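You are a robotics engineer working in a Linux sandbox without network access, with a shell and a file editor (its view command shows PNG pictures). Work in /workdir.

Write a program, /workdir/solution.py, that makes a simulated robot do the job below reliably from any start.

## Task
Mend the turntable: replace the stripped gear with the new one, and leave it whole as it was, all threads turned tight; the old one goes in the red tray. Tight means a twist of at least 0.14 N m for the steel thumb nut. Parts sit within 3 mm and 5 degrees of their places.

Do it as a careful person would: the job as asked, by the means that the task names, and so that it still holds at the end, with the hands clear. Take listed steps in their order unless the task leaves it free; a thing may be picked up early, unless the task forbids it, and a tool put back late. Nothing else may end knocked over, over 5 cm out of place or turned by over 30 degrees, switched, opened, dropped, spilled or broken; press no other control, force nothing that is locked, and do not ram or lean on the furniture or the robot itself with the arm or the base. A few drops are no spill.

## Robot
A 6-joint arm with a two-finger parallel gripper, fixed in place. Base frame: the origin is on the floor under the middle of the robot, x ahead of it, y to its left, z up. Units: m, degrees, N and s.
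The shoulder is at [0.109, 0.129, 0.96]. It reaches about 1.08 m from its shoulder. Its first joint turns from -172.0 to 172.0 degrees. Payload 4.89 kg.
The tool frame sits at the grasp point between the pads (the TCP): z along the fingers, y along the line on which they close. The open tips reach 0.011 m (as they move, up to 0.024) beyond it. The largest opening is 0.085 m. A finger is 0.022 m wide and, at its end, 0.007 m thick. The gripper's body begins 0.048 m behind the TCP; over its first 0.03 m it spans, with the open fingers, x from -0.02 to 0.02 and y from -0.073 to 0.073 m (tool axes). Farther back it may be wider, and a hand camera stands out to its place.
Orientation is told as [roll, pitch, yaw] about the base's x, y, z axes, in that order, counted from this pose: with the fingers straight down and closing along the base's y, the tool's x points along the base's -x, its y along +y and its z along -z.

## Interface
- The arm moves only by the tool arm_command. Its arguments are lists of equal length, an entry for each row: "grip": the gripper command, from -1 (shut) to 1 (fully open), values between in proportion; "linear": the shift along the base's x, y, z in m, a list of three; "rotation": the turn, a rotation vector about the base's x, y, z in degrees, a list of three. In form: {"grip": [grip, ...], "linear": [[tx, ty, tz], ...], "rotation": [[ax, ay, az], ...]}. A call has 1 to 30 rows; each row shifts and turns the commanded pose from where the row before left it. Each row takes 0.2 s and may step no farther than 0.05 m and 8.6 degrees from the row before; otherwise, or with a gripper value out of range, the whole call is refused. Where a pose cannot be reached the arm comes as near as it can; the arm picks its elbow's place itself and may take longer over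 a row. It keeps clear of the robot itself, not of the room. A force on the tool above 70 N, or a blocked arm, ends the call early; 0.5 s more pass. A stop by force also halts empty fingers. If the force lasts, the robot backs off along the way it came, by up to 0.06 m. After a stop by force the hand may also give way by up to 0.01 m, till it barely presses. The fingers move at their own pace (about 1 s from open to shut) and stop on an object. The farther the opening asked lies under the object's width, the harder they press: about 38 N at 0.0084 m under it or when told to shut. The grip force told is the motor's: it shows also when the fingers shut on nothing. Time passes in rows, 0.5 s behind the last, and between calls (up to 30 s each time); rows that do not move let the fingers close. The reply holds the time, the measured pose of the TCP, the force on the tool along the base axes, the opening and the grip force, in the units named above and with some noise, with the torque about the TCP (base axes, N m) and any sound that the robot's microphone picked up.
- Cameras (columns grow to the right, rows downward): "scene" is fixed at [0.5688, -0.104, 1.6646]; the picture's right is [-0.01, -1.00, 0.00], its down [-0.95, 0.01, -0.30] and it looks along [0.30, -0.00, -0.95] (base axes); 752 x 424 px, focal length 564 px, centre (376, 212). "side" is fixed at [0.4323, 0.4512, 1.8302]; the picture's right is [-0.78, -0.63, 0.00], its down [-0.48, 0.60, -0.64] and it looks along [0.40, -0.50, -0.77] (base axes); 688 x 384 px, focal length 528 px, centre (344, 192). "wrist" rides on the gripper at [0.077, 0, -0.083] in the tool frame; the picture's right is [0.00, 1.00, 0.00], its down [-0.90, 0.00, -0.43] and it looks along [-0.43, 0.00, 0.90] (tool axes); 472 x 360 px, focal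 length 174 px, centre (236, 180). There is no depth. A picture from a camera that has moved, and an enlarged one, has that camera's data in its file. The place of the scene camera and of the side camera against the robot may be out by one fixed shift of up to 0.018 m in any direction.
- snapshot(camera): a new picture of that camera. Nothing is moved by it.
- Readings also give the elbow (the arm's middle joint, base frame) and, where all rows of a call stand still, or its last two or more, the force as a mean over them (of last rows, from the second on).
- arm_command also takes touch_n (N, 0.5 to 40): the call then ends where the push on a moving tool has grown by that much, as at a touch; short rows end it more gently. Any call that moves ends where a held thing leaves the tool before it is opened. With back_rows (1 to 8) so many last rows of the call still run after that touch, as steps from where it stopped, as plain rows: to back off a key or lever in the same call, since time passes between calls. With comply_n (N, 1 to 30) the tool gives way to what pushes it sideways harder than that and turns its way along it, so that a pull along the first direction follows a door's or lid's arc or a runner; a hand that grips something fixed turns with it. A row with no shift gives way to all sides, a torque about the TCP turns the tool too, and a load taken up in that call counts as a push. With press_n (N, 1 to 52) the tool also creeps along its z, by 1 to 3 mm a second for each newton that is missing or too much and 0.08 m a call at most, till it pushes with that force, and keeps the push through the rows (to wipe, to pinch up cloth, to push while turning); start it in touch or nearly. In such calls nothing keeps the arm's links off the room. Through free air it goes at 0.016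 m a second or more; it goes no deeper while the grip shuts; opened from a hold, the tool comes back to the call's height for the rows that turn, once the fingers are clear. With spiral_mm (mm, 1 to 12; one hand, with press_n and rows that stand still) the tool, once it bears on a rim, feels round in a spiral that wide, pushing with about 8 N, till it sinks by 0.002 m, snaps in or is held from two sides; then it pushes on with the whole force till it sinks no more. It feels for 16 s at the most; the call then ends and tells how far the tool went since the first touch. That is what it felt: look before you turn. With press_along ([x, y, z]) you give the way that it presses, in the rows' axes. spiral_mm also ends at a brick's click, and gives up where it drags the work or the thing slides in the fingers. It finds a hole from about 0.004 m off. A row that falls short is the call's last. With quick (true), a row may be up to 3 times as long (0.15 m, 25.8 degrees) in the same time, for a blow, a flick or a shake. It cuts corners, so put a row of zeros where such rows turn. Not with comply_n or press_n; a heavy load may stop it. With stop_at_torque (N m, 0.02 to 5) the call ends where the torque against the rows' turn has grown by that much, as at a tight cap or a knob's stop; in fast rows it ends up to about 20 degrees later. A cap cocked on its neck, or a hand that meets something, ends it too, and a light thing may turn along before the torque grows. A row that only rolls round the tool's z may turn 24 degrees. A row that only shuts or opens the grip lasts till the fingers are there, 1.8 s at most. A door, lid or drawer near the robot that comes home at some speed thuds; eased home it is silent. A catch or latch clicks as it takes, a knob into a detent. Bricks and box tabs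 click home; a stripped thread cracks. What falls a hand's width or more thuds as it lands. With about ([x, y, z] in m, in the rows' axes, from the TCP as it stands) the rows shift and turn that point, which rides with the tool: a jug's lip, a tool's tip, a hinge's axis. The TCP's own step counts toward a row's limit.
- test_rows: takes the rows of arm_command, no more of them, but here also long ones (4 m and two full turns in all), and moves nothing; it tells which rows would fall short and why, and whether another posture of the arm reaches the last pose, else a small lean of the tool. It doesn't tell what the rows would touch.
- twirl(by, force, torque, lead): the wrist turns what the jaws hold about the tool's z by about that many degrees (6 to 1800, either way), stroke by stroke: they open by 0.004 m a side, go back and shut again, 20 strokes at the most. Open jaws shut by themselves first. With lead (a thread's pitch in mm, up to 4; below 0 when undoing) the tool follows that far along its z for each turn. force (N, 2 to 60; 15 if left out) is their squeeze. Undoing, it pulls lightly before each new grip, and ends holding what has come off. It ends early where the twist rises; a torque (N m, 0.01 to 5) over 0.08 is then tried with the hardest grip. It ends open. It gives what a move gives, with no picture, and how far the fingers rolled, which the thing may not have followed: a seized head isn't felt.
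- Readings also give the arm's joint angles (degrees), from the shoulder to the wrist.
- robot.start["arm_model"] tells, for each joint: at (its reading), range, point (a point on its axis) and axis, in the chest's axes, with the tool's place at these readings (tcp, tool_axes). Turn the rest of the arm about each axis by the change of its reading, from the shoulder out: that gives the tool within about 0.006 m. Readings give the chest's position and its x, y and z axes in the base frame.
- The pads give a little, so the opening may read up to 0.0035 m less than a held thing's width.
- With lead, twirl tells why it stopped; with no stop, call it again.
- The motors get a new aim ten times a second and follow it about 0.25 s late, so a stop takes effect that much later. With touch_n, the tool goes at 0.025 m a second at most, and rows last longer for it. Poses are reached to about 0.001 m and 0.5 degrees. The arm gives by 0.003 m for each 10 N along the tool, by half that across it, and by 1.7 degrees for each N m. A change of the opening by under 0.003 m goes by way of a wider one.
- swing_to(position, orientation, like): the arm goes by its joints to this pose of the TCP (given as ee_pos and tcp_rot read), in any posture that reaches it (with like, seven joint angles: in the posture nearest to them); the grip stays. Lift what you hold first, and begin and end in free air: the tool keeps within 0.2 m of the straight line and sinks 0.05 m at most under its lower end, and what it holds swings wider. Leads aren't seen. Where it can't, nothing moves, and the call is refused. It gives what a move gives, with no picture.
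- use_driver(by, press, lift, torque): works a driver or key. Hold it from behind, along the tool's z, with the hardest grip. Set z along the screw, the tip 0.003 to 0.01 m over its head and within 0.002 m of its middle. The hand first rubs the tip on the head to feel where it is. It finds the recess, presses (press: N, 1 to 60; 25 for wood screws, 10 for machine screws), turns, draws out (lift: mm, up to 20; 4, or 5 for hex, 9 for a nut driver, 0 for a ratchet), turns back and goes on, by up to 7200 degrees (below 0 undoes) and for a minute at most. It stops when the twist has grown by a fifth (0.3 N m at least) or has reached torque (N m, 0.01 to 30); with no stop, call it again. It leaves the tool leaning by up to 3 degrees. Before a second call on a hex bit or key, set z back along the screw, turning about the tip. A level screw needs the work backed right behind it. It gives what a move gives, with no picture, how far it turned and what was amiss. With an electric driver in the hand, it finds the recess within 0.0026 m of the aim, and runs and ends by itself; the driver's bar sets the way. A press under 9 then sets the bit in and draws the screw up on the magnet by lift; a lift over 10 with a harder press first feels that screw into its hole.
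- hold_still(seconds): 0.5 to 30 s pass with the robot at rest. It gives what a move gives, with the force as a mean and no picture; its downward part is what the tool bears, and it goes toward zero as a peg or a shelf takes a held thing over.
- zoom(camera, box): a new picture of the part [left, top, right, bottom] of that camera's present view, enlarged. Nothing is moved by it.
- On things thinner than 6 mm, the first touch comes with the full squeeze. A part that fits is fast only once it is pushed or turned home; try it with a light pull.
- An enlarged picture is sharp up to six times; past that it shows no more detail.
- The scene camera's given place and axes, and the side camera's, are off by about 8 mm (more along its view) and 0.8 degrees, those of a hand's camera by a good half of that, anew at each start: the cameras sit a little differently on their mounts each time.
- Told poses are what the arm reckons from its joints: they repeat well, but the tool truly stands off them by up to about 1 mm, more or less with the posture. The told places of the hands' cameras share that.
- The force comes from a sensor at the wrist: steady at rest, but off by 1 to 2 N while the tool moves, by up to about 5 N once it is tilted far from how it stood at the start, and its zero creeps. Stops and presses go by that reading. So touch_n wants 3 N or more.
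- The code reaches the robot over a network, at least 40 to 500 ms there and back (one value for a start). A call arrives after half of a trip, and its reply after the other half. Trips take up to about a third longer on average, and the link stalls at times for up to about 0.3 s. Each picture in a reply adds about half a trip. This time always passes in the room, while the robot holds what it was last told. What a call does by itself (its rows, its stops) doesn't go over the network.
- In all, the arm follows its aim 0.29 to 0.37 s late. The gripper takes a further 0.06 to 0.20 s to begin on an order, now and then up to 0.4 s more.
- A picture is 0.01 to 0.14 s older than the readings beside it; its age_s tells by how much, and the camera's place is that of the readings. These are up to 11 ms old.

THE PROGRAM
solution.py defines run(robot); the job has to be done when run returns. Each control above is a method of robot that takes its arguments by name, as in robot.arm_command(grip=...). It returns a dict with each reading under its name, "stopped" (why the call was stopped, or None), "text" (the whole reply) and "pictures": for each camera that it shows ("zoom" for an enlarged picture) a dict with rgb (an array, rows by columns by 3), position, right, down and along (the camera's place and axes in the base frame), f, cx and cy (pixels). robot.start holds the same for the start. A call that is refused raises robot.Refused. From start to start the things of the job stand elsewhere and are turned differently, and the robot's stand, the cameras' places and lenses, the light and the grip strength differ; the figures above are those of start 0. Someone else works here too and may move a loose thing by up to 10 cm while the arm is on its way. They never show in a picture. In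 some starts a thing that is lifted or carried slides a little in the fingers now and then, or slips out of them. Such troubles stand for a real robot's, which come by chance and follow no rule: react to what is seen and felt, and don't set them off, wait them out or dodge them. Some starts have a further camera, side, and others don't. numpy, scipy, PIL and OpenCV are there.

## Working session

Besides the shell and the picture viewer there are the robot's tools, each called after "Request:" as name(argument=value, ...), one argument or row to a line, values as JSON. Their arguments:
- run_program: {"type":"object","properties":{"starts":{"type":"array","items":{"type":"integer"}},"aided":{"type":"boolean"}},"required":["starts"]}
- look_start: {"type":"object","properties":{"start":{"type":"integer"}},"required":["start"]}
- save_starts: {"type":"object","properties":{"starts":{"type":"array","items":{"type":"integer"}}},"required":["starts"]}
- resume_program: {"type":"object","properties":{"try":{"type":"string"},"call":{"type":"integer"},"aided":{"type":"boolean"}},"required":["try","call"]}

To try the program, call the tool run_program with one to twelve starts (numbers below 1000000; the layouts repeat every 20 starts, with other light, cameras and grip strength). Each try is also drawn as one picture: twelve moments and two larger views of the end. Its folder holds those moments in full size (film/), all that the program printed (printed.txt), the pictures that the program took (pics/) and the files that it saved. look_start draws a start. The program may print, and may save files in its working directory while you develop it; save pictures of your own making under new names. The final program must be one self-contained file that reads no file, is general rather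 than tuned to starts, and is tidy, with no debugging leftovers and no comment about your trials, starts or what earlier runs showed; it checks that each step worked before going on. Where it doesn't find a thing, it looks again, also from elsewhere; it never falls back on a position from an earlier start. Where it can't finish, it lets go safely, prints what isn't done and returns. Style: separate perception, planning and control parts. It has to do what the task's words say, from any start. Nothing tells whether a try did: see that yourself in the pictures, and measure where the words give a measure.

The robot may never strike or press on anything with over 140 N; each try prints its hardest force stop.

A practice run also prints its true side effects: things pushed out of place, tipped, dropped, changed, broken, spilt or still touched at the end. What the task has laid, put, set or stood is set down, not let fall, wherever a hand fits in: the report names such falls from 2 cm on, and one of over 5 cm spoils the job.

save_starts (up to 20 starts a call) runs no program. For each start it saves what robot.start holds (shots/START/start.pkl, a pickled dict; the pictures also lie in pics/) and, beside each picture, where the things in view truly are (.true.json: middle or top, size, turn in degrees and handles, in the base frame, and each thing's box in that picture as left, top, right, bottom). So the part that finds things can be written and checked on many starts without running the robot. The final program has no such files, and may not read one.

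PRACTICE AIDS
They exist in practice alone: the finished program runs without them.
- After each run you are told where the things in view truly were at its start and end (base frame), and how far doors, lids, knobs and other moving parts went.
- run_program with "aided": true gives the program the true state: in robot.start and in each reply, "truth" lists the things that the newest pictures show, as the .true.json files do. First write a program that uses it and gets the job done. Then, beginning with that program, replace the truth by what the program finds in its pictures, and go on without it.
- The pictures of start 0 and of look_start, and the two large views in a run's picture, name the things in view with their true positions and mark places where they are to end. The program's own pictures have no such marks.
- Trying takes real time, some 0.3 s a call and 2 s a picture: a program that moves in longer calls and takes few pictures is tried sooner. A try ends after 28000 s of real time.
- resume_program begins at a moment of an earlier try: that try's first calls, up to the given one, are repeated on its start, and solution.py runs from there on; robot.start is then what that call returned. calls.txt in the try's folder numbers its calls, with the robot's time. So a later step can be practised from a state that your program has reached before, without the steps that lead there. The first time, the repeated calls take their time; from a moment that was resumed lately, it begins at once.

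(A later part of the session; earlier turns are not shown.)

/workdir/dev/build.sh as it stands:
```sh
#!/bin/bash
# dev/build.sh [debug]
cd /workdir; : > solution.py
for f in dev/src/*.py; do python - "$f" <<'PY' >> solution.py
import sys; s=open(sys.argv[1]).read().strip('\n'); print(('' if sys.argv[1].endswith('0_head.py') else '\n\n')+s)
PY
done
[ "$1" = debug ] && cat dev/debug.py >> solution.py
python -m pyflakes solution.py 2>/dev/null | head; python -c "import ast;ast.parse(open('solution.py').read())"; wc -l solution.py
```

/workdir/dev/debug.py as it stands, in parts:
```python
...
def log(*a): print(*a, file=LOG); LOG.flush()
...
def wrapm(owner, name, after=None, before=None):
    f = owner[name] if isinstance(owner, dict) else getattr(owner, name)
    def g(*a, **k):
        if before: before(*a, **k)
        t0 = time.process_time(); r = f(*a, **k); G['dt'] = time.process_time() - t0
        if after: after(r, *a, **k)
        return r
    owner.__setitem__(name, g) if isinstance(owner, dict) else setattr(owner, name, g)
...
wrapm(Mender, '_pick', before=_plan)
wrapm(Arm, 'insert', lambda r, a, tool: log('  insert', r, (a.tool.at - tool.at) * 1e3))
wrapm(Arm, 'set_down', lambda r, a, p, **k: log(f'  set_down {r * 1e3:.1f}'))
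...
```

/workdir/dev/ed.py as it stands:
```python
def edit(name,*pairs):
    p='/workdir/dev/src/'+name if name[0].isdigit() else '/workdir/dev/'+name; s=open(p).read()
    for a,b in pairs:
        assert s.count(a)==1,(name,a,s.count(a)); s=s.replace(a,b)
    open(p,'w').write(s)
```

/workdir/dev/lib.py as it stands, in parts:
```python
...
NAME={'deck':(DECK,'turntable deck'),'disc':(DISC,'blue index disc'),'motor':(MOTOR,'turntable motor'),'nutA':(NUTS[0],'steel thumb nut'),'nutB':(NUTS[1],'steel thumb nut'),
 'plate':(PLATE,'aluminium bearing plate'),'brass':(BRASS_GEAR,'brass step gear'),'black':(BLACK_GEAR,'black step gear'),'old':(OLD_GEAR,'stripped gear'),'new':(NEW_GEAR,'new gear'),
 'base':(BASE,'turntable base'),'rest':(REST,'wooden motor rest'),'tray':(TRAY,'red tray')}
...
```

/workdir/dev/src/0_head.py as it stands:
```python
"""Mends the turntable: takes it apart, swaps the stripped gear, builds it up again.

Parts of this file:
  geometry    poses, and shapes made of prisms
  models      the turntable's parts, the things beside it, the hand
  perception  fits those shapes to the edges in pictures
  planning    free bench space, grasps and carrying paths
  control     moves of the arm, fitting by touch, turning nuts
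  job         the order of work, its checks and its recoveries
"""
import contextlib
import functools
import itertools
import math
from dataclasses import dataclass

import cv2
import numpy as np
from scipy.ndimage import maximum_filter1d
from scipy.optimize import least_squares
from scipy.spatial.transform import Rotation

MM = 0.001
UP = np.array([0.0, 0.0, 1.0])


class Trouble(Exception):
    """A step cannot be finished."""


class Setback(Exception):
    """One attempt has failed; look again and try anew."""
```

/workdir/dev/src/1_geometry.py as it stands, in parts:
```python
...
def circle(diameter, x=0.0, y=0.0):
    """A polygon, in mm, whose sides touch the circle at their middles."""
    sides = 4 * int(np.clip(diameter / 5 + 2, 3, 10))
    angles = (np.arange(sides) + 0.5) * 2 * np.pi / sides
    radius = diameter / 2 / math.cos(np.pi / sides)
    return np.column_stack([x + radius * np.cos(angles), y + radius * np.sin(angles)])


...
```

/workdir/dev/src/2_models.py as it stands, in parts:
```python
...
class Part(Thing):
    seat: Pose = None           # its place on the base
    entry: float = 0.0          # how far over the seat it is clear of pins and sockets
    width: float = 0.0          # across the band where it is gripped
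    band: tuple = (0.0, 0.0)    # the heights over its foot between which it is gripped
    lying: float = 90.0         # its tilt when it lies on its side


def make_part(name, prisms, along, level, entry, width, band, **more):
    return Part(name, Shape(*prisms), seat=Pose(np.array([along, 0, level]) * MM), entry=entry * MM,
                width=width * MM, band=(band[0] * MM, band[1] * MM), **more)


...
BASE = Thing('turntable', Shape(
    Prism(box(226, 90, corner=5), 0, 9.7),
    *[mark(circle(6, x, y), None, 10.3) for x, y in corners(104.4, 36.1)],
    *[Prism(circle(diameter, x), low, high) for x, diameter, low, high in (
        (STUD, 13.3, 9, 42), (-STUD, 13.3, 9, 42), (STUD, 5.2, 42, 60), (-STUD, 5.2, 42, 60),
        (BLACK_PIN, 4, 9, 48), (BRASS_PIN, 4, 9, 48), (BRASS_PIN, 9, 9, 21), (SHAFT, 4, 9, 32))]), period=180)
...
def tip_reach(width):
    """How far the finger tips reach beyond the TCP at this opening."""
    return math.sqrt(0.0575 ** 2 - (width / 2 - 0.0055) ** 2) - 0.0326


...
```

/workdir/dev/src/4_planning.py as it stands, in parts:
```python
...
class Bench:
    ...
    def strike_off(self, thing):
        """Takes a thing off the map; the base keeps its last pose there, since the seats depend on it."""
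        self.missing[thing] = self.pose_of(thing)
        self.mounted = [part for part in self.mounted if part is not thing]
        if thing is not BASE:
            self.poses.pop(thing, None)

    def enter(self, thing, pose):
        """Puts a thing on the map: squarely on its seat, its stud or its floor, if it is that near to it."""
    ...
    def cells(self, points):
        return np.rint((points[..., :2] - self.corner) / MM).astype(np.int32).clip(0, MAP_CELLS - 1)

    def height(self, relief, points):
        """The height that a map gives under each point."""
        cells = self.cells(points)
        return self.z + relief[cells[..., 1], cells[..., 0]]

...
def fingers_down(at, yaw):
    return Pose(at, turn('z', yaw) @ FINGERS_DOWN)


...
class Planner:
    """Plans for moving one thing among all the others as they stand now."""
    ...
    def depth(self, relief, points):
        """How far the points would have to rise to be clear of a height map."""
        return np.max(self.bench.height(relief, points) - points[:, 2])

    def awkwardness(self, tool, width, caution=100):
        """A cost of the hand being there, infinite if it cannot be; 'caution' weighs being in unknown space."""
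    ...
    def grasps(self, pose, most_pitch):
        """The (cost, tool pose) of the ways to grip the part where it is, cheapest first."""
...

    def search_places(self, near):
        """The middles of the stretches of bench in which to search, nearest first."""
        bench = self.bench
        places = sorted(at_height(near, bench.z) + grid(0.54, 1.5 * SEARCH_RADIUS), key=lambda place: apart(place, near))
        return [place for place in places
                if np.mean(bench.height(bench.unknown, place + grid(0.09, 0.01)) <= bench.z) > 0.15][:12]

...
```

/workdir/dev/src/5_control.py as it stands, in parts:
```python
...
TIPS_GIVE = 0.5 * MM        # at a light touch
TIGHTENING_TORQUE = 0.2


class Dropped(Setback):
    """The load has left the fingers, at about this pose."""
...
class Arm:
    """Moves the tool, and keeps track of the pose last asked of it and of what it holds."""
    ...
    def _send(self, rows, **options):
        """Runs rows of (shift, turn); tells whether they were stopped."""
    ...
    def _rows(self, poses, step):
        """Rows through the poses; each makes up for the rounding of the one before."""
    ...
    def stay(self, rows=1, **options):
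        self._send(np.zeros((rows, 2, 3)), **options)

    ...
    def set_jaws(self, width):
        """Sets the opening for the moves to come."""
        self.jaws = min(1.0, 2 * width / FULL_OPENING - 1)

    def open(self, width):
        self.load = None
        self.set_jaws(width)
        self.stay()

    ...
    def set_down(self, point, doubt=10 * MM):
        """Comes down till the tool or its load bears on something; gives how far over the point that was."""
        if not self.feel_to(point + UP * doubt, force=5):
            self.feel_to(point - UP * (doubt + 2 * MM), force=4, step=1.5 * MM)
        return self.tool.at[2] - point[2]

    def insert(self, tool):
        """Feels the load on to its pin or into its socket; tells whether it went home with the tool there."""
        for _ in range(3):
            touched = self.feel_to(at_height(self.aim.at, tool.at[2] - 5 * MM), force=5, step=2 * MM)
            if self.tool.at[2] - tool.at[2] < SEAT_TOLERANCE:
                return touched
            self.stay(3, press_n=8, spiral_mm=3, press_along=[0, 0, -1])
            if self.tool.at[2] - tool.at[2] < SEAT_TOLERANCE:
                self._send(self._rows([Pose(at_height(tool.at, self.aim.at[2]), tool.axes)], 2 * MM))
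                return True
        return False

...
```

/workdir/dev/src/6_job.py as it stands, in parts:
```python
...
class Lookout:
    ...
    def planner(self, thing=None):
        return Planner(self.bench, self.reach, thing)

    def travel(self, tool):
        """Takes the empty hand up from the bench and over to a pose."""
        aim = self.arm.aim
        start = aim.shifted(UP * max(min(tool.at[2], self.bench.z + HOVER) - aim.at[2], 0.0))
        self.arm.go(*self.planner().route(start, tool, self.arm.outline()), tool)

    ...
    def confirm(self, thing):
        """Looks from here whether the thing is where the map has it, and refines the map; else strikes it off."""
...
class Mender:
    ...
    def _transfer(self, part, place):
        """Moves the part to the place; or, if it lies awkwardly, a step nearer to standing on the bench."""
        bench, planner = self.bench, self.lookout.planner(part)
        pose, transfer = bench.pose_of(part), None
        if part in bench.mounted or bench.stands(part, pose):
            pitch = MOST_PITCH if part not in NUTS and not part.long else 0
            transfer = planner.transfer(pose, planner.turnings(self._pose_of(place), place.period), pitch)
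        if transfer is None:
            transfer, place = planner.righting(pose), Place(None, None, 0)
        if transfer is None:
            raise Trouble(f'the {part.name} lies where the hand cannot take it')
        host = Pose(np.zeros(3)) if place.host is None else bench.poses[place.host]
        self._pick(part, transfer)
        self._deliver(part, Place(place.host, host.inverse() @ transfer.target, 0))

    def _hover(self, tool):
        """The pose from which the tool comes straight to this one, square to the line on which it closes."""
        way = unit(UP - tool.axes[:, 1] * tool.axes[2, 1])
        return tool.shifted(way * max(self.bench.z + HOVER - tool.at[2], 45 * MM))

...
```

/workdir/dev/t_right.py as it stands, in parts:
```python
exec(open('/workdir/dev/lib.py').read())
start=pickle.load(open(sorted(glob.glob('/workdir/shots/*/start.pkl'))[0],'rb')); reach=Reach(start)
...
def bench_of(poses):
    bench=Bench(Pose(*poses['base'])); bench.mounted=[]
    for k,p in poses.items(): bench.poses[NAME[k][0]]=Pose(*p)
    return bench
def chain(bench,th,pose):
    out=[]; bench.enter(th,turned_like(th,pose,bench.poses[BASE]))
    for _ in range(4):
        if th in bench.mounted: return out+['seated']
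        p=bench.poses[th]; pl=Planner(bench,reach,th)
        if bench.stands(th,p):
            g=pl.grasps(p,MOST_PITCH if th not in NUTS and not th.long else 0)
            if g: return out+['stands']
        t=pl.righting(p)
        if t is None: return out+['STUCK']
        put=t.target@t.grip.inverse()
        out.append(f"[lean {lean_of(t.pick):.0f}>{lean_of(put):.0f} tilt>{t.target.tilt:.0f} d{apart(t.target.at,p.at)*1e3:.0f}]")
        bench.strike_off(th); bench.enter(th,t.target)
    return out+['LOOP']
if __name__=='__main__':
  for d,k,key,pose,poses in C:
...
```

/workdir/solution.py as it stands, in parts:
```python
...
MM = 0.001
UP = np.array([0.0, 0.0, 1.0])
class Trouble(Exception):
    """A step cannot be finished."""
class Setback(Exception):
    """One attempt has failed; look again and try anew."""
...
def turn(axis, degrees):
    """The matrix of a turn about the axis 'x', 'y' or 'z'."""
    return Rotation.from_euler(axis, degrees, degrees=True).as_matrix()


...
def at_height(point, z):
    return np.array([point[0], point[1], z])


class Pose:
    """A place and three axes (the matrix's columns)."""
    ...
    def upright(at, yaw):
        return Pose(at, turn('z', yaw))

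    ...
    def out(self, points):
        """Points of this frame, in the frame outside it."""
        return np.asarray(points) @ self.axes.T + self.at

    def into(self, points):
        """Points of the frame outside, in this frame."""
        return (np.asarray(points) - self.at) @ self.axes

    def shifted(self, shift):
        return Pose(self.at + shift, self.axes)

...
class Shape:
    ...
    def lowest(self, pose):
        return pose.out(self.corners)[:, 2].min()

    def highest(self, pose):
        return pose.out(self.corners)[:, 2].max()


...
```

```bash
cd /workdir; python - <<'E'
import sys; sys.path.insert(0,'/workdir/dev'); from ed import edit
edit('4_planning.py',
("""    def search_places(self, near):""","""    def drag(self, pose):
        \"\"\"For a part too hemmed in to be gripped: the tool that presses on it, and the shift that frees it.\"\"\"
        part, bench = self.thing, self.bench
        relief, points = np.maximum(self.tight, bench.unknown), pose.out(part.shape.points)
        points = points[bench.height(relief, points) < points[:, 2] + 2 * MM]
        flat = Pose.upright(pose.at, pose.yaw) if pose.tilt < 45 else pose
        flat = flat.shifted(UP * (bench.z - part.shape.lowest(flat)))
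        for distance, heading in itertools.product(np.arange(25, 170, 15) * MM, self.usual_yaw + np.arange(0, 360, 15)):
            shift = distance * turn('z', heading)[:, 0]
            way = np.linspace(np.zeros(3), shift, math.ceil(distance / (4 * MM)))
            nearly = flat.shifted(0.65 * shift)
            if (self.depth(relief, np.vstack(way[:, None] + points)) < 2 * MM
                    and self.depth(self.tight, nearly.out(part.shape.points)) < MM
                    and all(self.grasps(end, 0 if pose.tilt < 45 else 180) for end in (nearly, flat.shifted(shift)))):
                tool = self._presser(pose, way[::3])
                if tool is not None:
                    return tool, shift
        return None

    def _presser(self, pose, way):
        \"\"\"The upright tool with its finger tips on the part, turned so that it has room all along the way.\"\"\"
        part, middle = self.thing, pose.out(self.thing.shape.middle)
        top = middle[2] + part.shape.size[2] / 2 if part.long else part.shape.highest(pose)
        tools = [fingers_down(at_height(middle, top + tip_reach(part.tip_span)), pose.yaw + 90 + spin)
                 for spin in range(0, 360, 180 if part.long else 30)]
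        costs = [max(self.awkwardness(tool.shifted(shift), part.tip_span) for shift in way) for tool in tools]
        return tools[np.argmin(costs)] if min(costs) < math.inf else None

    def search_places(self, near):"""))
edit('2_models.py',
("""    lying: float = 90.0         # its tilt when it lies on its side
""","""    lying: float = 90.0         # its tilt when it lies on its side

    @property
    def tip_span(self):
        \"\"\"The opening with which the finger tips press on it to drag it.\"\"\"
        return (40 if self.long else 2) * MM
"""))
edit('5_control.py',
("""    def insert(self, tool):""","""    def drag(self, shift):
        \"\"\"Presses on what the finger tips touch, and slides it over the bench.\"\"\"
        self.stay(3, press_n=DRAGGING_PRESS)
        self._send(self._rows([self.aim.shifted(shift)], 2 * MM), press_n=DRAGGING_PRESS)
        self.open(self.width + 6 * MM)

    def insert(self, tool):"""),
("""TIGHTENING_TORQUE = 0.2
""","""DRAGGING_PRESS, TIGHTENING_TORQUE = 6, 0.2
"""))
edit('6_job.py',
("""        if transfer is None:
            raise Trouble(f'the {part.name} lies where the hand cannot take it')
        host =""","""        if transfer is None:
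            return self._drag_clear(part, planner.drag(pose))
        host ="""),
("""    def _hover(self, tool):""","""    def _drag_clear(self, part, plan):
        if plan is None:
            raise Trouble(f'the {part.name} lies where the hand cannot take it')
        arm, bench, (tool, shift) = self.arm, self.bench, plan
        arm.set_jaws(part.tip_span)
        self.lookout.travel(self._hover(tool))
        self.lookout.confirm(part)
        bench.strike_off(part)
        if abs(arm.set_down(tool.at)) > 9 * MM:
            raise Setback('the finger tips do not feel it')
        arm.drag(shift)
        bench.missing[part] = bench.missing[part].shifted(shift)

    def _hover(self, tool):"""))
edit('t_right.py',
("""        if t is None: return out+['STUCK']
""","""        if t is None:
            dr=pl.drag(p)
            if dr is None: return out+['STUCK']
            out.append(f"[drag {bench.poses[BASE].axes.T@dr[1]*1e3} yaw {dr[0].yaw:.0f}]"); q=Pose.upright(p.at,p.yaw) if p.tilt<45 else p
            q=q.shifted(dr[1]+UP*(bench.z-th.shape.lowest(q))); bench.strike_off(th); bench.enter(th,q); continue
"""))
open('/workdir/dev/debug_drop.py','w').write('''
# ---- practice only: lets go of loads at random points of the way
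import zlib
def _arm_drop(m, part, t):
    rng = G.setdefault('rng', np.random.default_rng(zlib.crc32(m.lookout.robot.start['pictures']['scene']['rgb'].tobytes())))
    first = G['tag'] not in G.setdefault('tasks', set()); G['tasks'].add(G['tag'])
    G['drop'] = first and rng.random() < DROP_SHARE.get(part.name, 0.3)
DROP_SHARE = {'motor': .5, 'bearing plate': .5, 'brass gear': .5, 'deck': .4, 'index disc': .2}
wrapm(Mender, '_pick', before=_arm_drop)
_go0 = Arm.go
def _go(arm, *poses):
    if arm.load is not None and G.get('drop') and len(poses) > 1:
        G['drop'] = False; k = G['rng'].uniform(0, len(poses)); path = [arm.aim, *poses]; a, b = path[int(k)], path[int(k) + 1]
        _go0(arm, *path[1:int(k) + 1], Pose(a.at + (k % 1) * (b.at - a.at), a.axes))
        part, pose = arm.load, arm.tool @ arm.grip
        log('  DROP', part.name, G['mender'].bench.poses[BASE].into(pose.at) * 1e3, '#', G['n'])
        arm.open(arm.width + 8 * MM); arm.stay(4); arm.set_jaws(0.0)
        raise Dropped(pose)
    _go0(arm, *poses)
Arm.go = _go
''')
edit('debug.py',("""wrapm(Arm, 'insert',""","""wrapm(Arm, 'drag', before=lambda a, s: log('  drag', s * 1e3))
wrapm(Arm, 'insert',"""))
edit('build.sh',("""[ "$1" = debug ] && cat dev/debug.py >> solution.py""","""[ -n "$1" ] && cat dev/debug.py >> solution.py
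[ "$1" = drop ] && cat dev/debug_drop.py >> solution.py"""))
E
OMP_NUM_THREADS=1 timeout 560 python dev/t_right.py deck plate 2>&1 | cut -c1-200 | head -30
```

```text
start41 66 plate tilt 8 rel [-6. 85. 18.] [lean 8>0 tilt>0 d35] stands 1s
start44 17 deck tilt 1 rel [34. 79.  6.] [drag [21.65 12.5   0.  ] yaw -171] stands 1s
start44 63 plate tilt 5 rel [-7. 56. 20.] [drag [ 72.5  125.57   0.  ] yaw -11] stands 1s
start46 60 plate tilt 14 rel [-4. 52. 12.] [drag [35.   60.62  0.  ] yaw -178] stands 1s
start50 17 deck tilt 10 rel [37. 57. 13.] [drag [14.24 53.13  0.  ] yaw -24] stands 1s
start43 17 deck tilt 180 rel [ 40. 120.   7.] STUCK 0s
start43 66 plate tilt 7 rel [-1.  1. 55.] [lean 7>0 tilt>0 d119] stands 1s
start49 17 deck tilt 0 rel [36. 67.  5.] [drag [ 0. 25.  0.] yaw -0] stands 1s
start49 66 plate tilt 21 rel [-11.  51.  13.] STUCK 1s
start51 17 deck tilt 0 rel [37. 82.  6.] [drag [24.15  6.47  0.  ] yaw -1] stands 1s
start51 63 plate tilt 0 rel [ 0. 86.  4.] [drag [21.65 12.5   0.  ] yaw 3] stands 1s
start55 69 plate tilt 14 rel [ 7. 51. 19.] [drag [18.12 67.61  0.  ] yaw -175] stands 1s
```

```bash
cd /workdir; cat > /tmp/v.py <<'E'
import sys; sys.argv=['x']; exec(open('/workdir/dev/t_right.py').read().split("if __name__")[0])
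ims=[]
for d,k,key,pose,poses in C:
    if (d,k) in (('start49',66),('start44',63),('start44',17),('start51',63)):
        bench=bench_of(poses); th=NAME[key][0]; pose=Pose(*pose); pl=Planner(bench,reach,th)
        im=cv2.applyColorMap((pl.tight/0.08*255).clip(0,255).astype(np.uint8),cv2.COLORMAP_TURBO)[...,::-1].copy()
        P=pose.out(th.shape.points); bur=bench.height(pl.tight,P)>=P[:,2]+.002
        for c,b in zip(bench.cells(P),bur): cv2.circle(im,c.tolist(),1 if b else 0,(255,0,0) if b else (255,255,255),-1)
        ims.append(im[330:770,330:770]); print(d,k,(P[:,2].min()-bench.z)*1e3)
from PIL import Image; Image.fromarray(np.hstack(ims)).save('/tmp/m.png')
E
python /tmp/v.py
```

```text
start44 17 0.5552764128472498
start44 63 9.323283454018227
start49 66 -1.5508895602576178
start51 63 -0.5657813496794395
```

View /tmp/m.png

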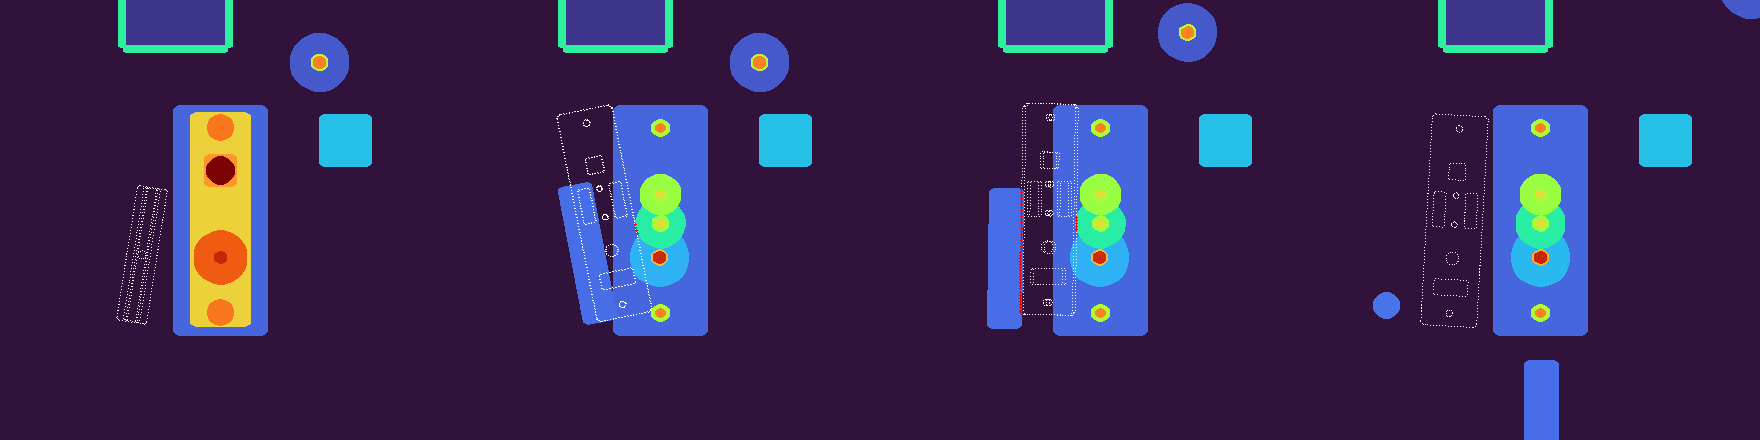

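```bash
cd /workdir; dev/build.sh drop
```

```text
1904 solution.py
```

Request:
run_program(
  starts=[86,88,92,94,97,99],
  aided=true,
)

```text
start 86: the program ran to its end; ended at 1535 s after 449 calls; force stops 0; side effects: tt motor on the floor; picture: runs/019_start86/film.png
truly, at the start (base frame, m): new gear middle [0.88, -0.333, 0.771], turned -141.0 degrees; black step gear middle [0.79, -0.077, 0.766], turned -90.0 degrees; brass step gear middle [0.79, -0.106, 0.771], turned -90.0 degrees; aluminium bearing plate middle [0.79, -0.081, 0.786], turned -90.0 degrees; turntable motor middle [0.79, -0.13, 0.796], turned -90.0 degrees; blue index disc middle [0.79, -0.043, 0.8], turned -90.0 degrees; turntable deck middle [0.79, -0.043, 0.811], turned -90.0 degrees; steel thumb nut middle [0.79, -0.173, 0.795], turned -90.0 degrees; stripped gear middle [0.79, -0.043, 0.783], turned -90.0 degrees; red tray top [0.745, -0.305, 0.744], turned -90.0 degrees
truly, at the end (base frame, m): new gear middle [0.88, -0.333, 0.771], turned -141.0 degrees; black step gear middle [0.79, -0.077, 0.766], turned -90.0 degrees; brass step gear middle [0.79, -0.106, 0.771], turned -90.0 degrees; aluminium bearing plate middle [0.79, -0.081, 0.786], turned -90.0 degrees; turntable motor middle [0.274, -0.074, 0.014], turned 134.0 degrees; blue index disc middle [0.787, 0.07, 0.744], turned -84.0 degrees; turntable deck middle [0.868, -0.041, 0.747], turned -91.0 degrees; steel thumb nut middle [0.79, 0.012, 0.795], turned -90.0 degrees; steel thumb nut middle [0.79, -0.173, 0.795], turned -90.0 degrees; stripped gear middle [0.79, -0.043, 0.783], turned -90.0 degrees; red tray top [0.745, -0.305, 0.744], turned -90.0 degrees
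taking off the deck: it slipped out of the fingers; trying again
taking off the index disc: it slipped out of the fingers; trying again
taking off the motor: it slipped out of the fingers; trying again
taking off the motor: the fingers met something on the way to it; trying again
taking off the motor: the fingers met something on the way to it; trying again
taking off the motor: the fingers met something on the way to it; trying again
taking off the motor: the fingers met something on the way to it; trying again
taking off the motor: the arm did not get through (stopped in row 24: the held thing left the tool; the commanded pose is now the measured one); trying again
Stopped: the motor was not found. Not done: taking off the motor; taking off the thumb nut at the deck; taking off the thumb nut at the motor; taking off the bearing plate; taking off the brass gear; taking off the black gear; taking off the stripped gear; fitting the new gear; fitting the black gear; fitting the brass gear; fitting the bearing plate; fitting the thumb nut at the deck; fitting the thumb nut at the motor; fitting the motor; fitting the index disc; fitting the deck; checking the tray.

start 88: the program ran to its end; ended at 1352 s after 697 calls; force stops 0; side effects: none; picture: runs/019_start88/film.png
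truly, at the start (base frame, m): new gear middle [0.907, -0.378, 0.771], turned 100.0 degrees; black step gear middle [0.79, -0.127, 0.766], turned -90.0 degrees; brass step gear middle [0.79, -0.156, 0.771], turned -90.0 degrees; aluminium bearing plate middle [0.79, -0.131, 0.786], turned -90.0 degrees; turntable motor middle [0.79, -0.18, 0.796], turned -90.0 degrees; blue index disc middle [0.79, -0.093, 0.8], turned -90.0 degrees; turntable deck middle [0.79, -0.093, 0.811], turned -90.0 degrees; steel thumb nut middle [0.79, -0.223, 0.795], turned -90.0 degrees; stripped gear middle [0.79, -0.093, 0.783], turned -90.0 degrees; red tray top [0.745, -0.355, 0.744], turned -90.0 degrees
truly, at the end (base frame, m): new gear middle [0.79, -0.093, 0.783], turned -170.0 degrees; black step gear middle [0.79, -0.127, 0.766], turned -91.0 degrees; brass step gear middle [0.79, -0.156, 0.771], turned -91.0 degrees; aluminium bearing plate middle [0.79, -0.131, 0.786], turned -90.0 degrees; turntable motor middle [0.79, -0.18, 0.796], turned -90.0 degrees; blue index disc middle [0.79, -0.093, 0.8], turned -90.0 degrees; turntable deck middle [0.79, -0.093, 0.811], turned -90.0 degrees; steel thumb nut middle [0.79, -0.223, 0.795], turned 107.0 degrees; stripped gear middle [0.745, -0.355, 0.775], turned -90.0 degrees; red tray top [0.745, -0.355, 0.744], turned -90.0 degrees
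taking off the motor: it slipped out of the fingers; trying again
taking off the motor: the motor rest is not where it was; trying again
taking off the motor: something is in its way; trying again
taking off the bearing plate: it slipped out of the fingers; trying again
fitting the brass gear: it slipped out of the fingers; trying again
fitting the thumb nut at the deck: it slipped out of the fingers; trying again
fitting the thumb nut at the motor: it slipped out of the fingers; trying again
The turntable is mended, and the stripped gear is in the red tray.

start 92: the program ran to its end; ended at 1122 s after 596 calls; force stops 0; side effects: none; picture: runs/019_start92/film.png
truly, at the start (base frame, m): new gear middle [0.856, -0.299, 0.771], turned 86.0 degrees; black step gear middle [0.74, -0.127, 0.766], turned -90.0 degrees; brass step gear middle [0.74, -0.156, 0.771], turned -90.0 degrees; aluminium bearing plate middle [0.74, -0.131, 0.786], turned -90.0 degrees; turntable motor middle [0.74, -0.18, 0.796], turned -90.0 degrees; blue index disc middle [0.74, -0.093, 0.8], turned -90.0 degrees; turntable deck middle [0.74, -0.093, 0.811], turned -90.0 degrees; steel thumb nut middle [0.74, -0.223, 0.795], turned -90.0 degrees; stripped gear middle [0.74, -0.093, 0.783], turned -90.0 degrees; red tray top [0.734, -0.359, 0.744], turned -66.0 degrees; buffer stop tile middle [0.705, 0.327, 0.751], turned 2.0 degrees; curve tile middle [0.788, 0.244, 0.751], turned -94.0 degrees; black switch cap middle [0.81, 0.175, 0.748], turned -90.0 degrees; turntable tile middle [0.788, 0.327, 0.751], turned 178.0 degrees; mirrored points tile middle [0.63, 0.452, 0.751], turned -93.0 degrees; black switch cap middle [0.87, 0.175, 0.748], turned -90.0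 degrees
truly, at the end (base frame, m): new gear middle [0.74, -0.093, 0.783], turned 169.0 degrees; black step gear middle [0.74, -0.127, 0.766], turned -90.0 degrees; brass step gear middle [0.74, -0.156, 0.771], turned -89.0 degrees; aluminium bearing plate middle [0.74, -0.131, 0.786], turned -90.0 degrees; turntable motor middle [0.865, -0.21, 0.767], turned -90.0 degrees; blue index disc middle [0.745, 0.04, 0.744], turned -102.0 degrees; turntable deck middle [0.84, -0.091, 0.747], turned -90.0 degrees; steel thumb nut middle [0.66, 0.019, 0.745], turned 137.0 degrees; steel thumb nut middle [0.61, -0.331, 0.745], turned -112.0 degrees; stripped gear middle [0.735, -0.341, 0.775], turned -155.0 degrees; red tray top [0.734, -0.359, 0.744], turned -66.0 degrees; buffer stop tile middle [0.705, 0.327, 0.751], turned 2.0 degrees; curve tile middle [0.788, 0.244, 0.751], turned -94.0 degrees; black switch cap middle [0.81, 0.175, 0.748], turned -90.0 degrees; turntable tile middle [0.788, 0.327, 0.751], turned 178.0 degrees; mirrored points tile middle [0.63, 0.452, 0.751], turned -93.0 degrees
taking off the thumb nut at the deck: it slipped out of the fingers; trying again
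taking off the stripped gear: it slipped out of the fingers; trying again
fitting the new gear: it slipped out of the fingers; trying again
fitting the brass gear: it slipped out of the fingers; trying again
fitting the thumb nut at the deck: the fingers did not close on it; trying again
fitting the thumb nut at the deck: the fingers did not close on it; trying again
fitting the thumb nut at the deck: the fingers did not close on it; trying again
fitting the thumb nut at the deck: the fingers did not close on it; trying again
fitting the thumb nut at the deck: the fingers did not close on it; trying again
fitting the thumb nut at the deck: it does not go home; trying again
fitting the thumb nut at the deck: it does not go home; trying again
fitting the thumb nut at the deck: it does not go home; trying again
fitting the thumb nut at the deck: it does not go home; trying again
Stopped: fitting the thumb nut at the deck failed 9 times. Not done: fitting the thumb nut at the deck; fitting the thumb nut at the motor; fitting the motor; fitting the index disc; fitting the deck; checking the tray.

start 94: the program ran to its end; ended at 1444 s after 610 calls; force stops 0; side effects: none; picture: runs/019_start94/film.png
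truly, at the start (base frame, m): new gear middle [0.97, -0.036, 0.771], turned 5.0 degrees; black step gear middle [0.84, -0.077, 0.766], turned -90.0 degrees; brass step gear middle [0.84, -0.106, 0.771], turned -90.0 degrees; aluminium bearing plate middle [0.84, -0.081, 0.786], turned -90.0 degrees; turntable motor middle [0.84, -0.13, 0.796], turned -90.0 degrees; blue index disc middle [0.84, -0.043, 0.8], turned -90.0 degrees; turntable deck middle [0.84, -0.043, 0.811], turned -90.0 degrees; steel thumb nut middle [0.84, 0.012, 0.795], turned -90.0 degrees; steel thumb nut middle [0.84, -0.173, 0.795], turned -90.0 degrees; stripped gear middle [0.84, -0.043, 0.783], turned -90.0 degrees; red tray top [0.811, -0.286, 0.744], turned -121.0 degrees
truly, at the end (base frame, m): new gear middle [0.97, -0.036, 0.771], turned 5.0 degrees; black step gear middle [0.84, -0.077, 0.766], turned -90.0 degrees; brass step gear middle [0.84, -0.106, 0.771], turned -90.0 degrees; aluminium bearing plate middle [0.84, -0.081, 0.786], turned -90.0 degrees; turntable motor middle [0.931, -0.237, 0.754], turned -103.0 degrees; blue index disc middle [0.9, 0.08, 0.744], turned -90.0 degrees; turntable deck middle [0.739, -0.041, 0.747], turned -90.0 degrees; steel thumb nut middle [0.84, 0.012, 0.795], turned -90.0 degrees; steel thumb nut middle [0.84, -0.173, 0.795], turned -90.0 degrees; stripped gear middle [0.84, -0.043, 0.783], turned -90.0 degrees; red tray top [0.811, -0.286, 0.744], turned -121.0 degrees
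taking off the motor: it slipped out of the fingers; trying again
taking off the motor: it does not stay where it is put; trying again
taking off the motor: it does not stay where it is put; trying again
taking off the motor: it does not stay where it is put; trying again
taking off the motor: it does not stay where it is put; trying again
taking off the motor: it does not stay where it is put; trying again
taking off the motor: it does not stay where it is put; trying again
taking off the motor: it does not stay where it is put; trying again
taking off the motor: it does not stay where it is put; trying again
Stopped: taking off the motor failed 9 times. Not done: taking off the motor; taking off the thumb nut at the deck; taking off the thumb nut at the motor; taking off the bearing plate; taking off the brass gear; taking off the black gear; taking off the stripped gear; fitting the new gear; fitting the black gear; fitting the brass gear; fitting the bearing plate; fitting the thumb nut at the deck; fitting the thumb nut at the motor; fitting the motor; fitting the index disc; fitting the deck; checking the tray.

start 97: the program ran to its end; ended at 1185 s after 676 calls; force stops 0; side effects: none; picture: runs/019_start97/film.png
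truly, at the start (base frame, m): new gear middle [0.888, -0.266, 0.771], turned -31.0 degrees; black step gear middle [0.79, -0.027, 0.766], turned -90.0 degrees; brass step gear middle [0.79, -0.056, 0.771], turned -90.0 degrees; aluminium bearing plate middle [0.79, -0.031, 0.786], turned -90.0 degrees; turntable motor middle [0.79, -0.08, 0.796], turned -90.0 degrees; blue index disc middle [0.79, 0.007, 0.8], turned -90.0 degrees; turntable deck middle [0.79, 0.007, 0.811], turned -90.0 degrees; steel thumb nut middle [0.79, -0.123, 0.795], turned -90.0 degrees; stripped gear middle [0.79, 0.007, 0.783], turned -90.0 degrees; red tray top [0.745, -0.255, 0.744], turned -90.0 degrees; turntable base middle [0.79, -0.03, 0.77], turned -90.0 degrees; black switch cap middle [0.86, 0.275, 0.748], turned -90.0 degrees; curve tile middle [0.838, 0.344, 0.751], turned -94.0 degrees
truly, at the end (base frame, m): new gear middle [0.79, 0.007, 0.783], turned 55.0 degrees; black step gear middle [0.79, -0.027, 0.766], turned -91.0 degrees; brass step gear middle [0.79, -0.056, 0.771], turned 61.0 degrees; aluminium bearing plate middle [0.79, -0.031, 0.786], turned -90.0 degrees; turntable motor middle [0.914, -0.111, 0.767], turned -180.0 degrees; blue index disc middle [0.794, 0.131, 0.744], turned -88.0 degrees; turntable deck middle [0.867, 0.009, 0.747], turned -89.0 degrees; steel thumb nut middle [0.71, 0.119, 0.745], turned -151.0 degrees; steel thumb nut middle [0.7, -0.171, 0.745], turned -136.0 degrees; stripped gear middle [0.746, -0.255, 0.775], turned 180.0 degrees; red tray top [0.745, -0.255, 0.744], turned -90.0 degrees; turntable base middle [0.79, -0.03, 0.77], turned -90.0 degrees; black switch cap middle [0.86, 0.275, 0.748], turned -90.0 degrees;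 curve tile middle [0.838, 0.344, 0.751], turned -94.0 degrees
taking off the deck: it slipped out of the fingers; trying again
taking off the thumb nut at the deck: it slipped out of the fingers; trying again
fitting the new gear: it slipped out of the fingers; trying again
fitting the brass gear: it slipped out of the fingers; trying again
fitting the thumb nut at the deck: the fingers did not close on it; trying again
fitting the thumb nut at the deck: it slipped out of the fingers; trying again
fitting the thumb nut at the deck: it does not go home; trying again
fitting the thumb nut at the deck: it does not go home; trying again
fitting the thumb nut at the deck: it does not go home; trying again
fitting the thumb nut at the deck: it does not go home; trying again
fitting the thumb nut at the deck: it does not go home; trying again
fitting the thumb nut at the deck: it does not go home; trying again
fitting the thumb nut at the deck: it does not go home; trying again
Stopped: fitting the thumb nut at the deck failed 9 times. Not done: fitting the thumb nut at the deck; fitting the thumb nut at the motor; fitting the motor; fitting the index disc; fitting the deck; checking the tray.

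start 99: the program ran to its end; ended at 960 s after 381 calls; force stops 0; side effects: tt worn was dropped, not set down; picture: runs/019_start99/film.png
truly, at the start (base frame, m): new gear middle [0.902, -0.279, 0.771], turned 170.0 degrees; black step gear middle [0.79, -0.077, 0.766], turned -90.0 degrees; brass step gear middle [0.79, -0.106, 0.771], turned -90.0 degrees; aluminium bearing plate middle [0.79, -0.081, 0.786], turned -90.0 degrees; turntable motor middle [0.79, -0.13, 0.796], turned -90.0 degrees; blue index disc middle [0.79, -0.043, 0.8], turned -90.0 degrees; turntable deck middle [0.79, -0.043, 0.811], turned -90.0 degrees; steel thumb nut middle [0.79, -0.173, 0.795], turned -90.0 degrees; stripped gear middle [0.79, -0.043, 0.783], turned -90.0 degrees; red tray top [0.745, -0.305, 0.744], turned -90.0 degrees; buffer stop tile middle [0.755, 0.377, 0.751], turned 2.0 degrees; curve tile middle [0.838, 0.294, 0.751], turned -94.0 degrees; black switch cap middle [0.86, 0.225, 0.748], turned -90.0 degrees
truly, at the end (base frame, m): new gear middle [0.902, -0.278, 0.771], turned 170.0 degrees; black step gear middle [0.841, 0.129, 0.754], turned -84.0 degrees; brass step gear middle [0.686, -0.167, 0.75], turned -90.0 degrees; aluminium bearing plate middle [0.681, 0.151, 0.744], turned -90.0 degrees; turntable motor middle [0.915, -0.16, 0.767], turned 180.0 degrees; blue index disc middle [0.679, -0.04, 0.744], turned -90.0 degrees; turntable deck middle [0.89, -0.042, 0.747], turned -90.0 degrees; steel thumb nut middle [0.88, -0.22, 0.745], turned -131.0 degrees; stripped gear middle [0.928, -0.329, 0.759], turned -136.0 degrees; red tray top [0.745, -0.305, 0.744], turned -90.0 degrees; buffer stop tile middle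 [0.755, 0.377, 0.751], turned 2.0 degrees; curve tile middle [0.838, 0.294, 0.751], turned -94.0 degrees; black switch cap middle [0.86, 0.225, 0.748], turned -90.0 degrees
taking off the thumb nut at the motor: it slipped out of the fingers; trying again
taking off the bearing plate: it slipped out of the fingers; trying again
taking off the brass gear: it slipped out of the fingers; trying again
taking off the stripped gear: it slipped out of the fingers; trying again
taking off the stripped gear: the stripped gear is not where it was; trying again
Stopped: the stripped gear lies where the hand cannot take it. Not done: taking off the stripped gear; fitting the new gear; fitting the black gear; fitting the brass gear; fitting the bearing plate; fitting the thumb nut at the deck; fitting the thumb nut at the motor; fitting the motor; fitting the index disc; fitting the deck; checking the tray.
```

```bash
cd /workdir
cat > dev/ll.sh <<'E'
#!/bin/bash
# dev/ll.sh run from-pattern lines [calls]
awk -v p="$2" 'index($0,p){f=1} f{print}' /workdir/runs/$1/log.txt | { [ -n "$4" ] && cat || grep -v '^      #'; } | sed -e 's/  */ /g' -e "s/the commanded pose is now the measured one//" -e "s/the force on the tool changed by as much as was asked/touch/" | cut -c1-${W:-190} | head -$3
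E
chmod +x dev/ll.sh; dev/ll.sh 019_start92 "== fitting the thumb nut at the deck" 36; echo; dev/ll.sh 019_start92 "== taking off the thumb nut at the deck" 22
```

```text
== fitting the thumb nut at the deck 731.7 # 394
 pick thumb nut at the deck [726.7 21. 771.5] yaw -150 lean 45 -> [657.3 28.1 771.5] yaw -74 lean 45
 look[96] thumb nut at the deck share 0.56 n 38 shift [ 1.9 1. -0. ] spin -0.0 | true-est [-1.3 -0.2 -0.5] yaw -0.0 tilt 180/0
 look[97] thumb nut at the deck share 0.43 n 22 shift [ 5. 2.7 -0. ] spin -0.0 | true-est [-6.3 -2.8 -0.5] yaw -0.0 tilt 180/0
 SETBACK the fingers did not close on it 747.3 # 402
 search[100] thumb nut at the deck 0s 
 [713.8 14.2 739. ] tilt 2 yaw -0 share 0.80 n 44 | true-est [5.1 2.9 0.5] yaw 0.0 tilt 180/2
 enter thumb nut at the deck [713.8 14.2 739. ] tilt 2 yaw -76 
 pick thumb nut at the deck [719.7 17.6 770.9] yaw -150 lean 30 -> [656.4 24.6 770.9] yaw -59 lean 30
 look[101] thumb nut at the deck share 0.62 n 44 shift [ 1.5 0.3 -0. ] spin 0.0 | true-est [ 3.7 2.5 -0.5] yaw -0.0 tilt 180/0
 look[102] thumb nut at the deck share 0.45 n 40 shift [ 2.5 1.2 -0. ] spin -0.0 | true-est [ 1.2 1.3 -0.5] yaw -0.0 tilt 180/0
 SETBACK the fingers did not close on it 782.8 # 417
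 search[105] thumb nut at the deck 0s 
 [709.4 10.5 739. ] tilt 1 yaw -0 share 0.77 n 48 | true-est [0.5 0.5 0.5] yaw 0.0 tilt 180/1
 enter thumb nut at the deck [709.4 10.5 739. ] tilt 1 yaw -76 
 pick thumb nut at the deck [713.5 14.6 771.5] yaw -135 lean 25 -> [657. 23.7 771.5] yaw -59 lean 25
 look[106] thumb nut at the deck share 0.63 n 47 shift [ 0.9 0.6 -0. ] spin -0.0 | true-est [-0.3 -0.1 -0.5] yaw -0.0 tilt 180/0
 look[107] thumb nut at the deck share 0.50 n 44 shift [ 1.7 1.4 -0. ] spin -0.0 | true-est [-2. -1.5 -0.5] yaw -0.0 tilt 180/0
 SETBACK the fingers did not close on it 817.9 # 432
 search[110] thumb nut at the deck 0s 
 [706.4 10.6 738.6] tilt 2 yaw -0 share 0.77 n 49 | true-est [3.5 0.5 0.9] yaw 0.0 tilt 180/2
 enter thumb nut at the deck [706.4 10.6 738.6] tilt 2 yaw -76 
 pick thumb nut at the deck [710.5 14.7 771.5] yaw -135 lean 25 -> [657. 23.7 771.5] yaw -59 lean 25
 look[111] thumb nut at the deck share 0.62 n 50 shift [ 1. 0.4 -0. ] spin 0.0 | true-est [ 2.6 -0. -0.5] yaw -0.0 tilt 180/0
 look[112] thumb nut at the deck share 0.47 n 45 shift [ 1.9 1.4 -0. ] spin -0.0 | true-est [ 0.6 -1.5 -0.5] yaw -0.0 tilt 180/0
 SETBACK the fingers did not close on it 852.3 # 447
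 search[115] thumb nut at the deck 0s 
 [705.2 8.6 738.6] tilt 2 yaw -0 share 0.77 n 48 | true-est [-0.3 0.5 0.9] yaw -0.0 tilt 180/2
 enter thumb nut at the deck [705.2 8.6 738.6] tilt 2 yaw -76 
 pick thumb nut at the deck [707. 11.7 770.9] yaw -120 lean 15 -> [657.5 16.3 770.9] yaw 46 lean 15
 look[116] thumb nut at the deck share 0.71 n 53 shift [ 0.4 0.3 -0. ] spin -0.0 | true-est [-0.6 0. -0.5] yaw -0.0 tilt 180/0
 look[117] thumb nut at the deck share 0.45 n 50 shift [ 0.9 0.6 -0. ] spin -0.0 | true-est [-1.5 -0.6 -0.5] yaw -0.0 tilt 180/0
 SETBACK the fingers did not close on it 885.9 # 462
 search[120] thumb nut at the deck 0s 
 [705.1 6.4 738.8] tilt 1 yaw -0 share 0.77 n 49 | true-est [-0.1 0.6 0.7] yaw 0.0 tilt 180/1
 enter thumb nut at the deck [705.1 6.4 738.8] tilt 1 yaw -76 

== taking off the thumb nut at the deck 152.3 # 83
 pick thumb nut at the deck [739.8 -38.8 816. ] yaw -90 lean 0 -> [659.8 18.6 766. ] yaw -90 lean 0
 look[26] turntable share 0.69 n 590 shift [0.3 0.2 0. ] spin -0.0 | true-est [-0.1 1.2 -0. ] yaw 0.0 tilt 0/0
 look[27] thumb nut at the deck share 0.69 n 53 shift [ 0.1 -0. -0. ] spin -0.0 | true-est [-0.1 0.7 -0.5] yaw 0.0 tilt 0/0
 DROP thumb nut at the deck [105.3 16.5 74. ] # 126
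 SETBACK it slipped out of the fingers 246.4 # 128
 search[30] thumb nut at the deck 1s 
 [708.3 -25.8 740. ] tilt 26 yaw -155 share 0.39 n 19 | true-est [12.9 43.7 0.1] yaw -0.0 tilt 180/26 
 [728.4 2.6 785.9] tilt 88 yaw -44 share 0.19 n 38 | true-est [-13.3 18.3 -41.1] yaw 0.0 tilt 180/88
 search[33] thumb nut at the deck 3s 
 [718.7 16.2 739. ] tilt 2 yaw -0 share 0.66 n 43 | true-est [0.3 1. 0.5] yaw -0.0 tilt 180/2 
 [741.2 -59.6 782.8] tilt 90 yaw -88 share 0.27 n 14 | true-est [-22.3 82.1 -37.8] yaw -0.0 tilt 180/90 
 [702.7 -25. 741.6] tilt 23 yaw -51 share 0.24 n 38 | true-est [14.9 43.5 -1.7] yaw 0.0 tilt 180/23
 search[36] thumb nut at the deck 0s 
 [718.4 16. 738.8] tilt 1 yaw 0 share 0.78 n 44 | true-est [0.5 1. 0.7] yaw -0.0 tilt 180/1
 enter thumb nut at the deck [718.4 16.2 738.8] tilt 2 yaw -76 
== taking off the thumb nut at the motor 295.9 # 147
 pick thumb nut at the motor [ 740. -223.7 816. ] yaw -75 lean 0 -> [ 610. -331.2 766. ] yaw -75 lean 0
 look[37] turntable share 0.83 n 466 shift [-0.3 0.1 -0. ] spin 0.0 | true-est [ 0.2 1.1 -0. ] yaw -0.0 tilt 0/0
 look[38] thumb nut at the motor share 0.64 n 53 shift [ 0.1 -0.3 -0. ] spin -0.0 | true-est [ 0.1 0.9 -0.5] yaw -0.0 tilt 0/0
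 grip[39] thumb nut at the motor ok share 0.60 across 0.4 d [-2.5 0.1 2.6] 1.1 | true-est [-0.4 0.1 -0.7] yaw 0.0 tilt 0/0
 set_down 0.3
```

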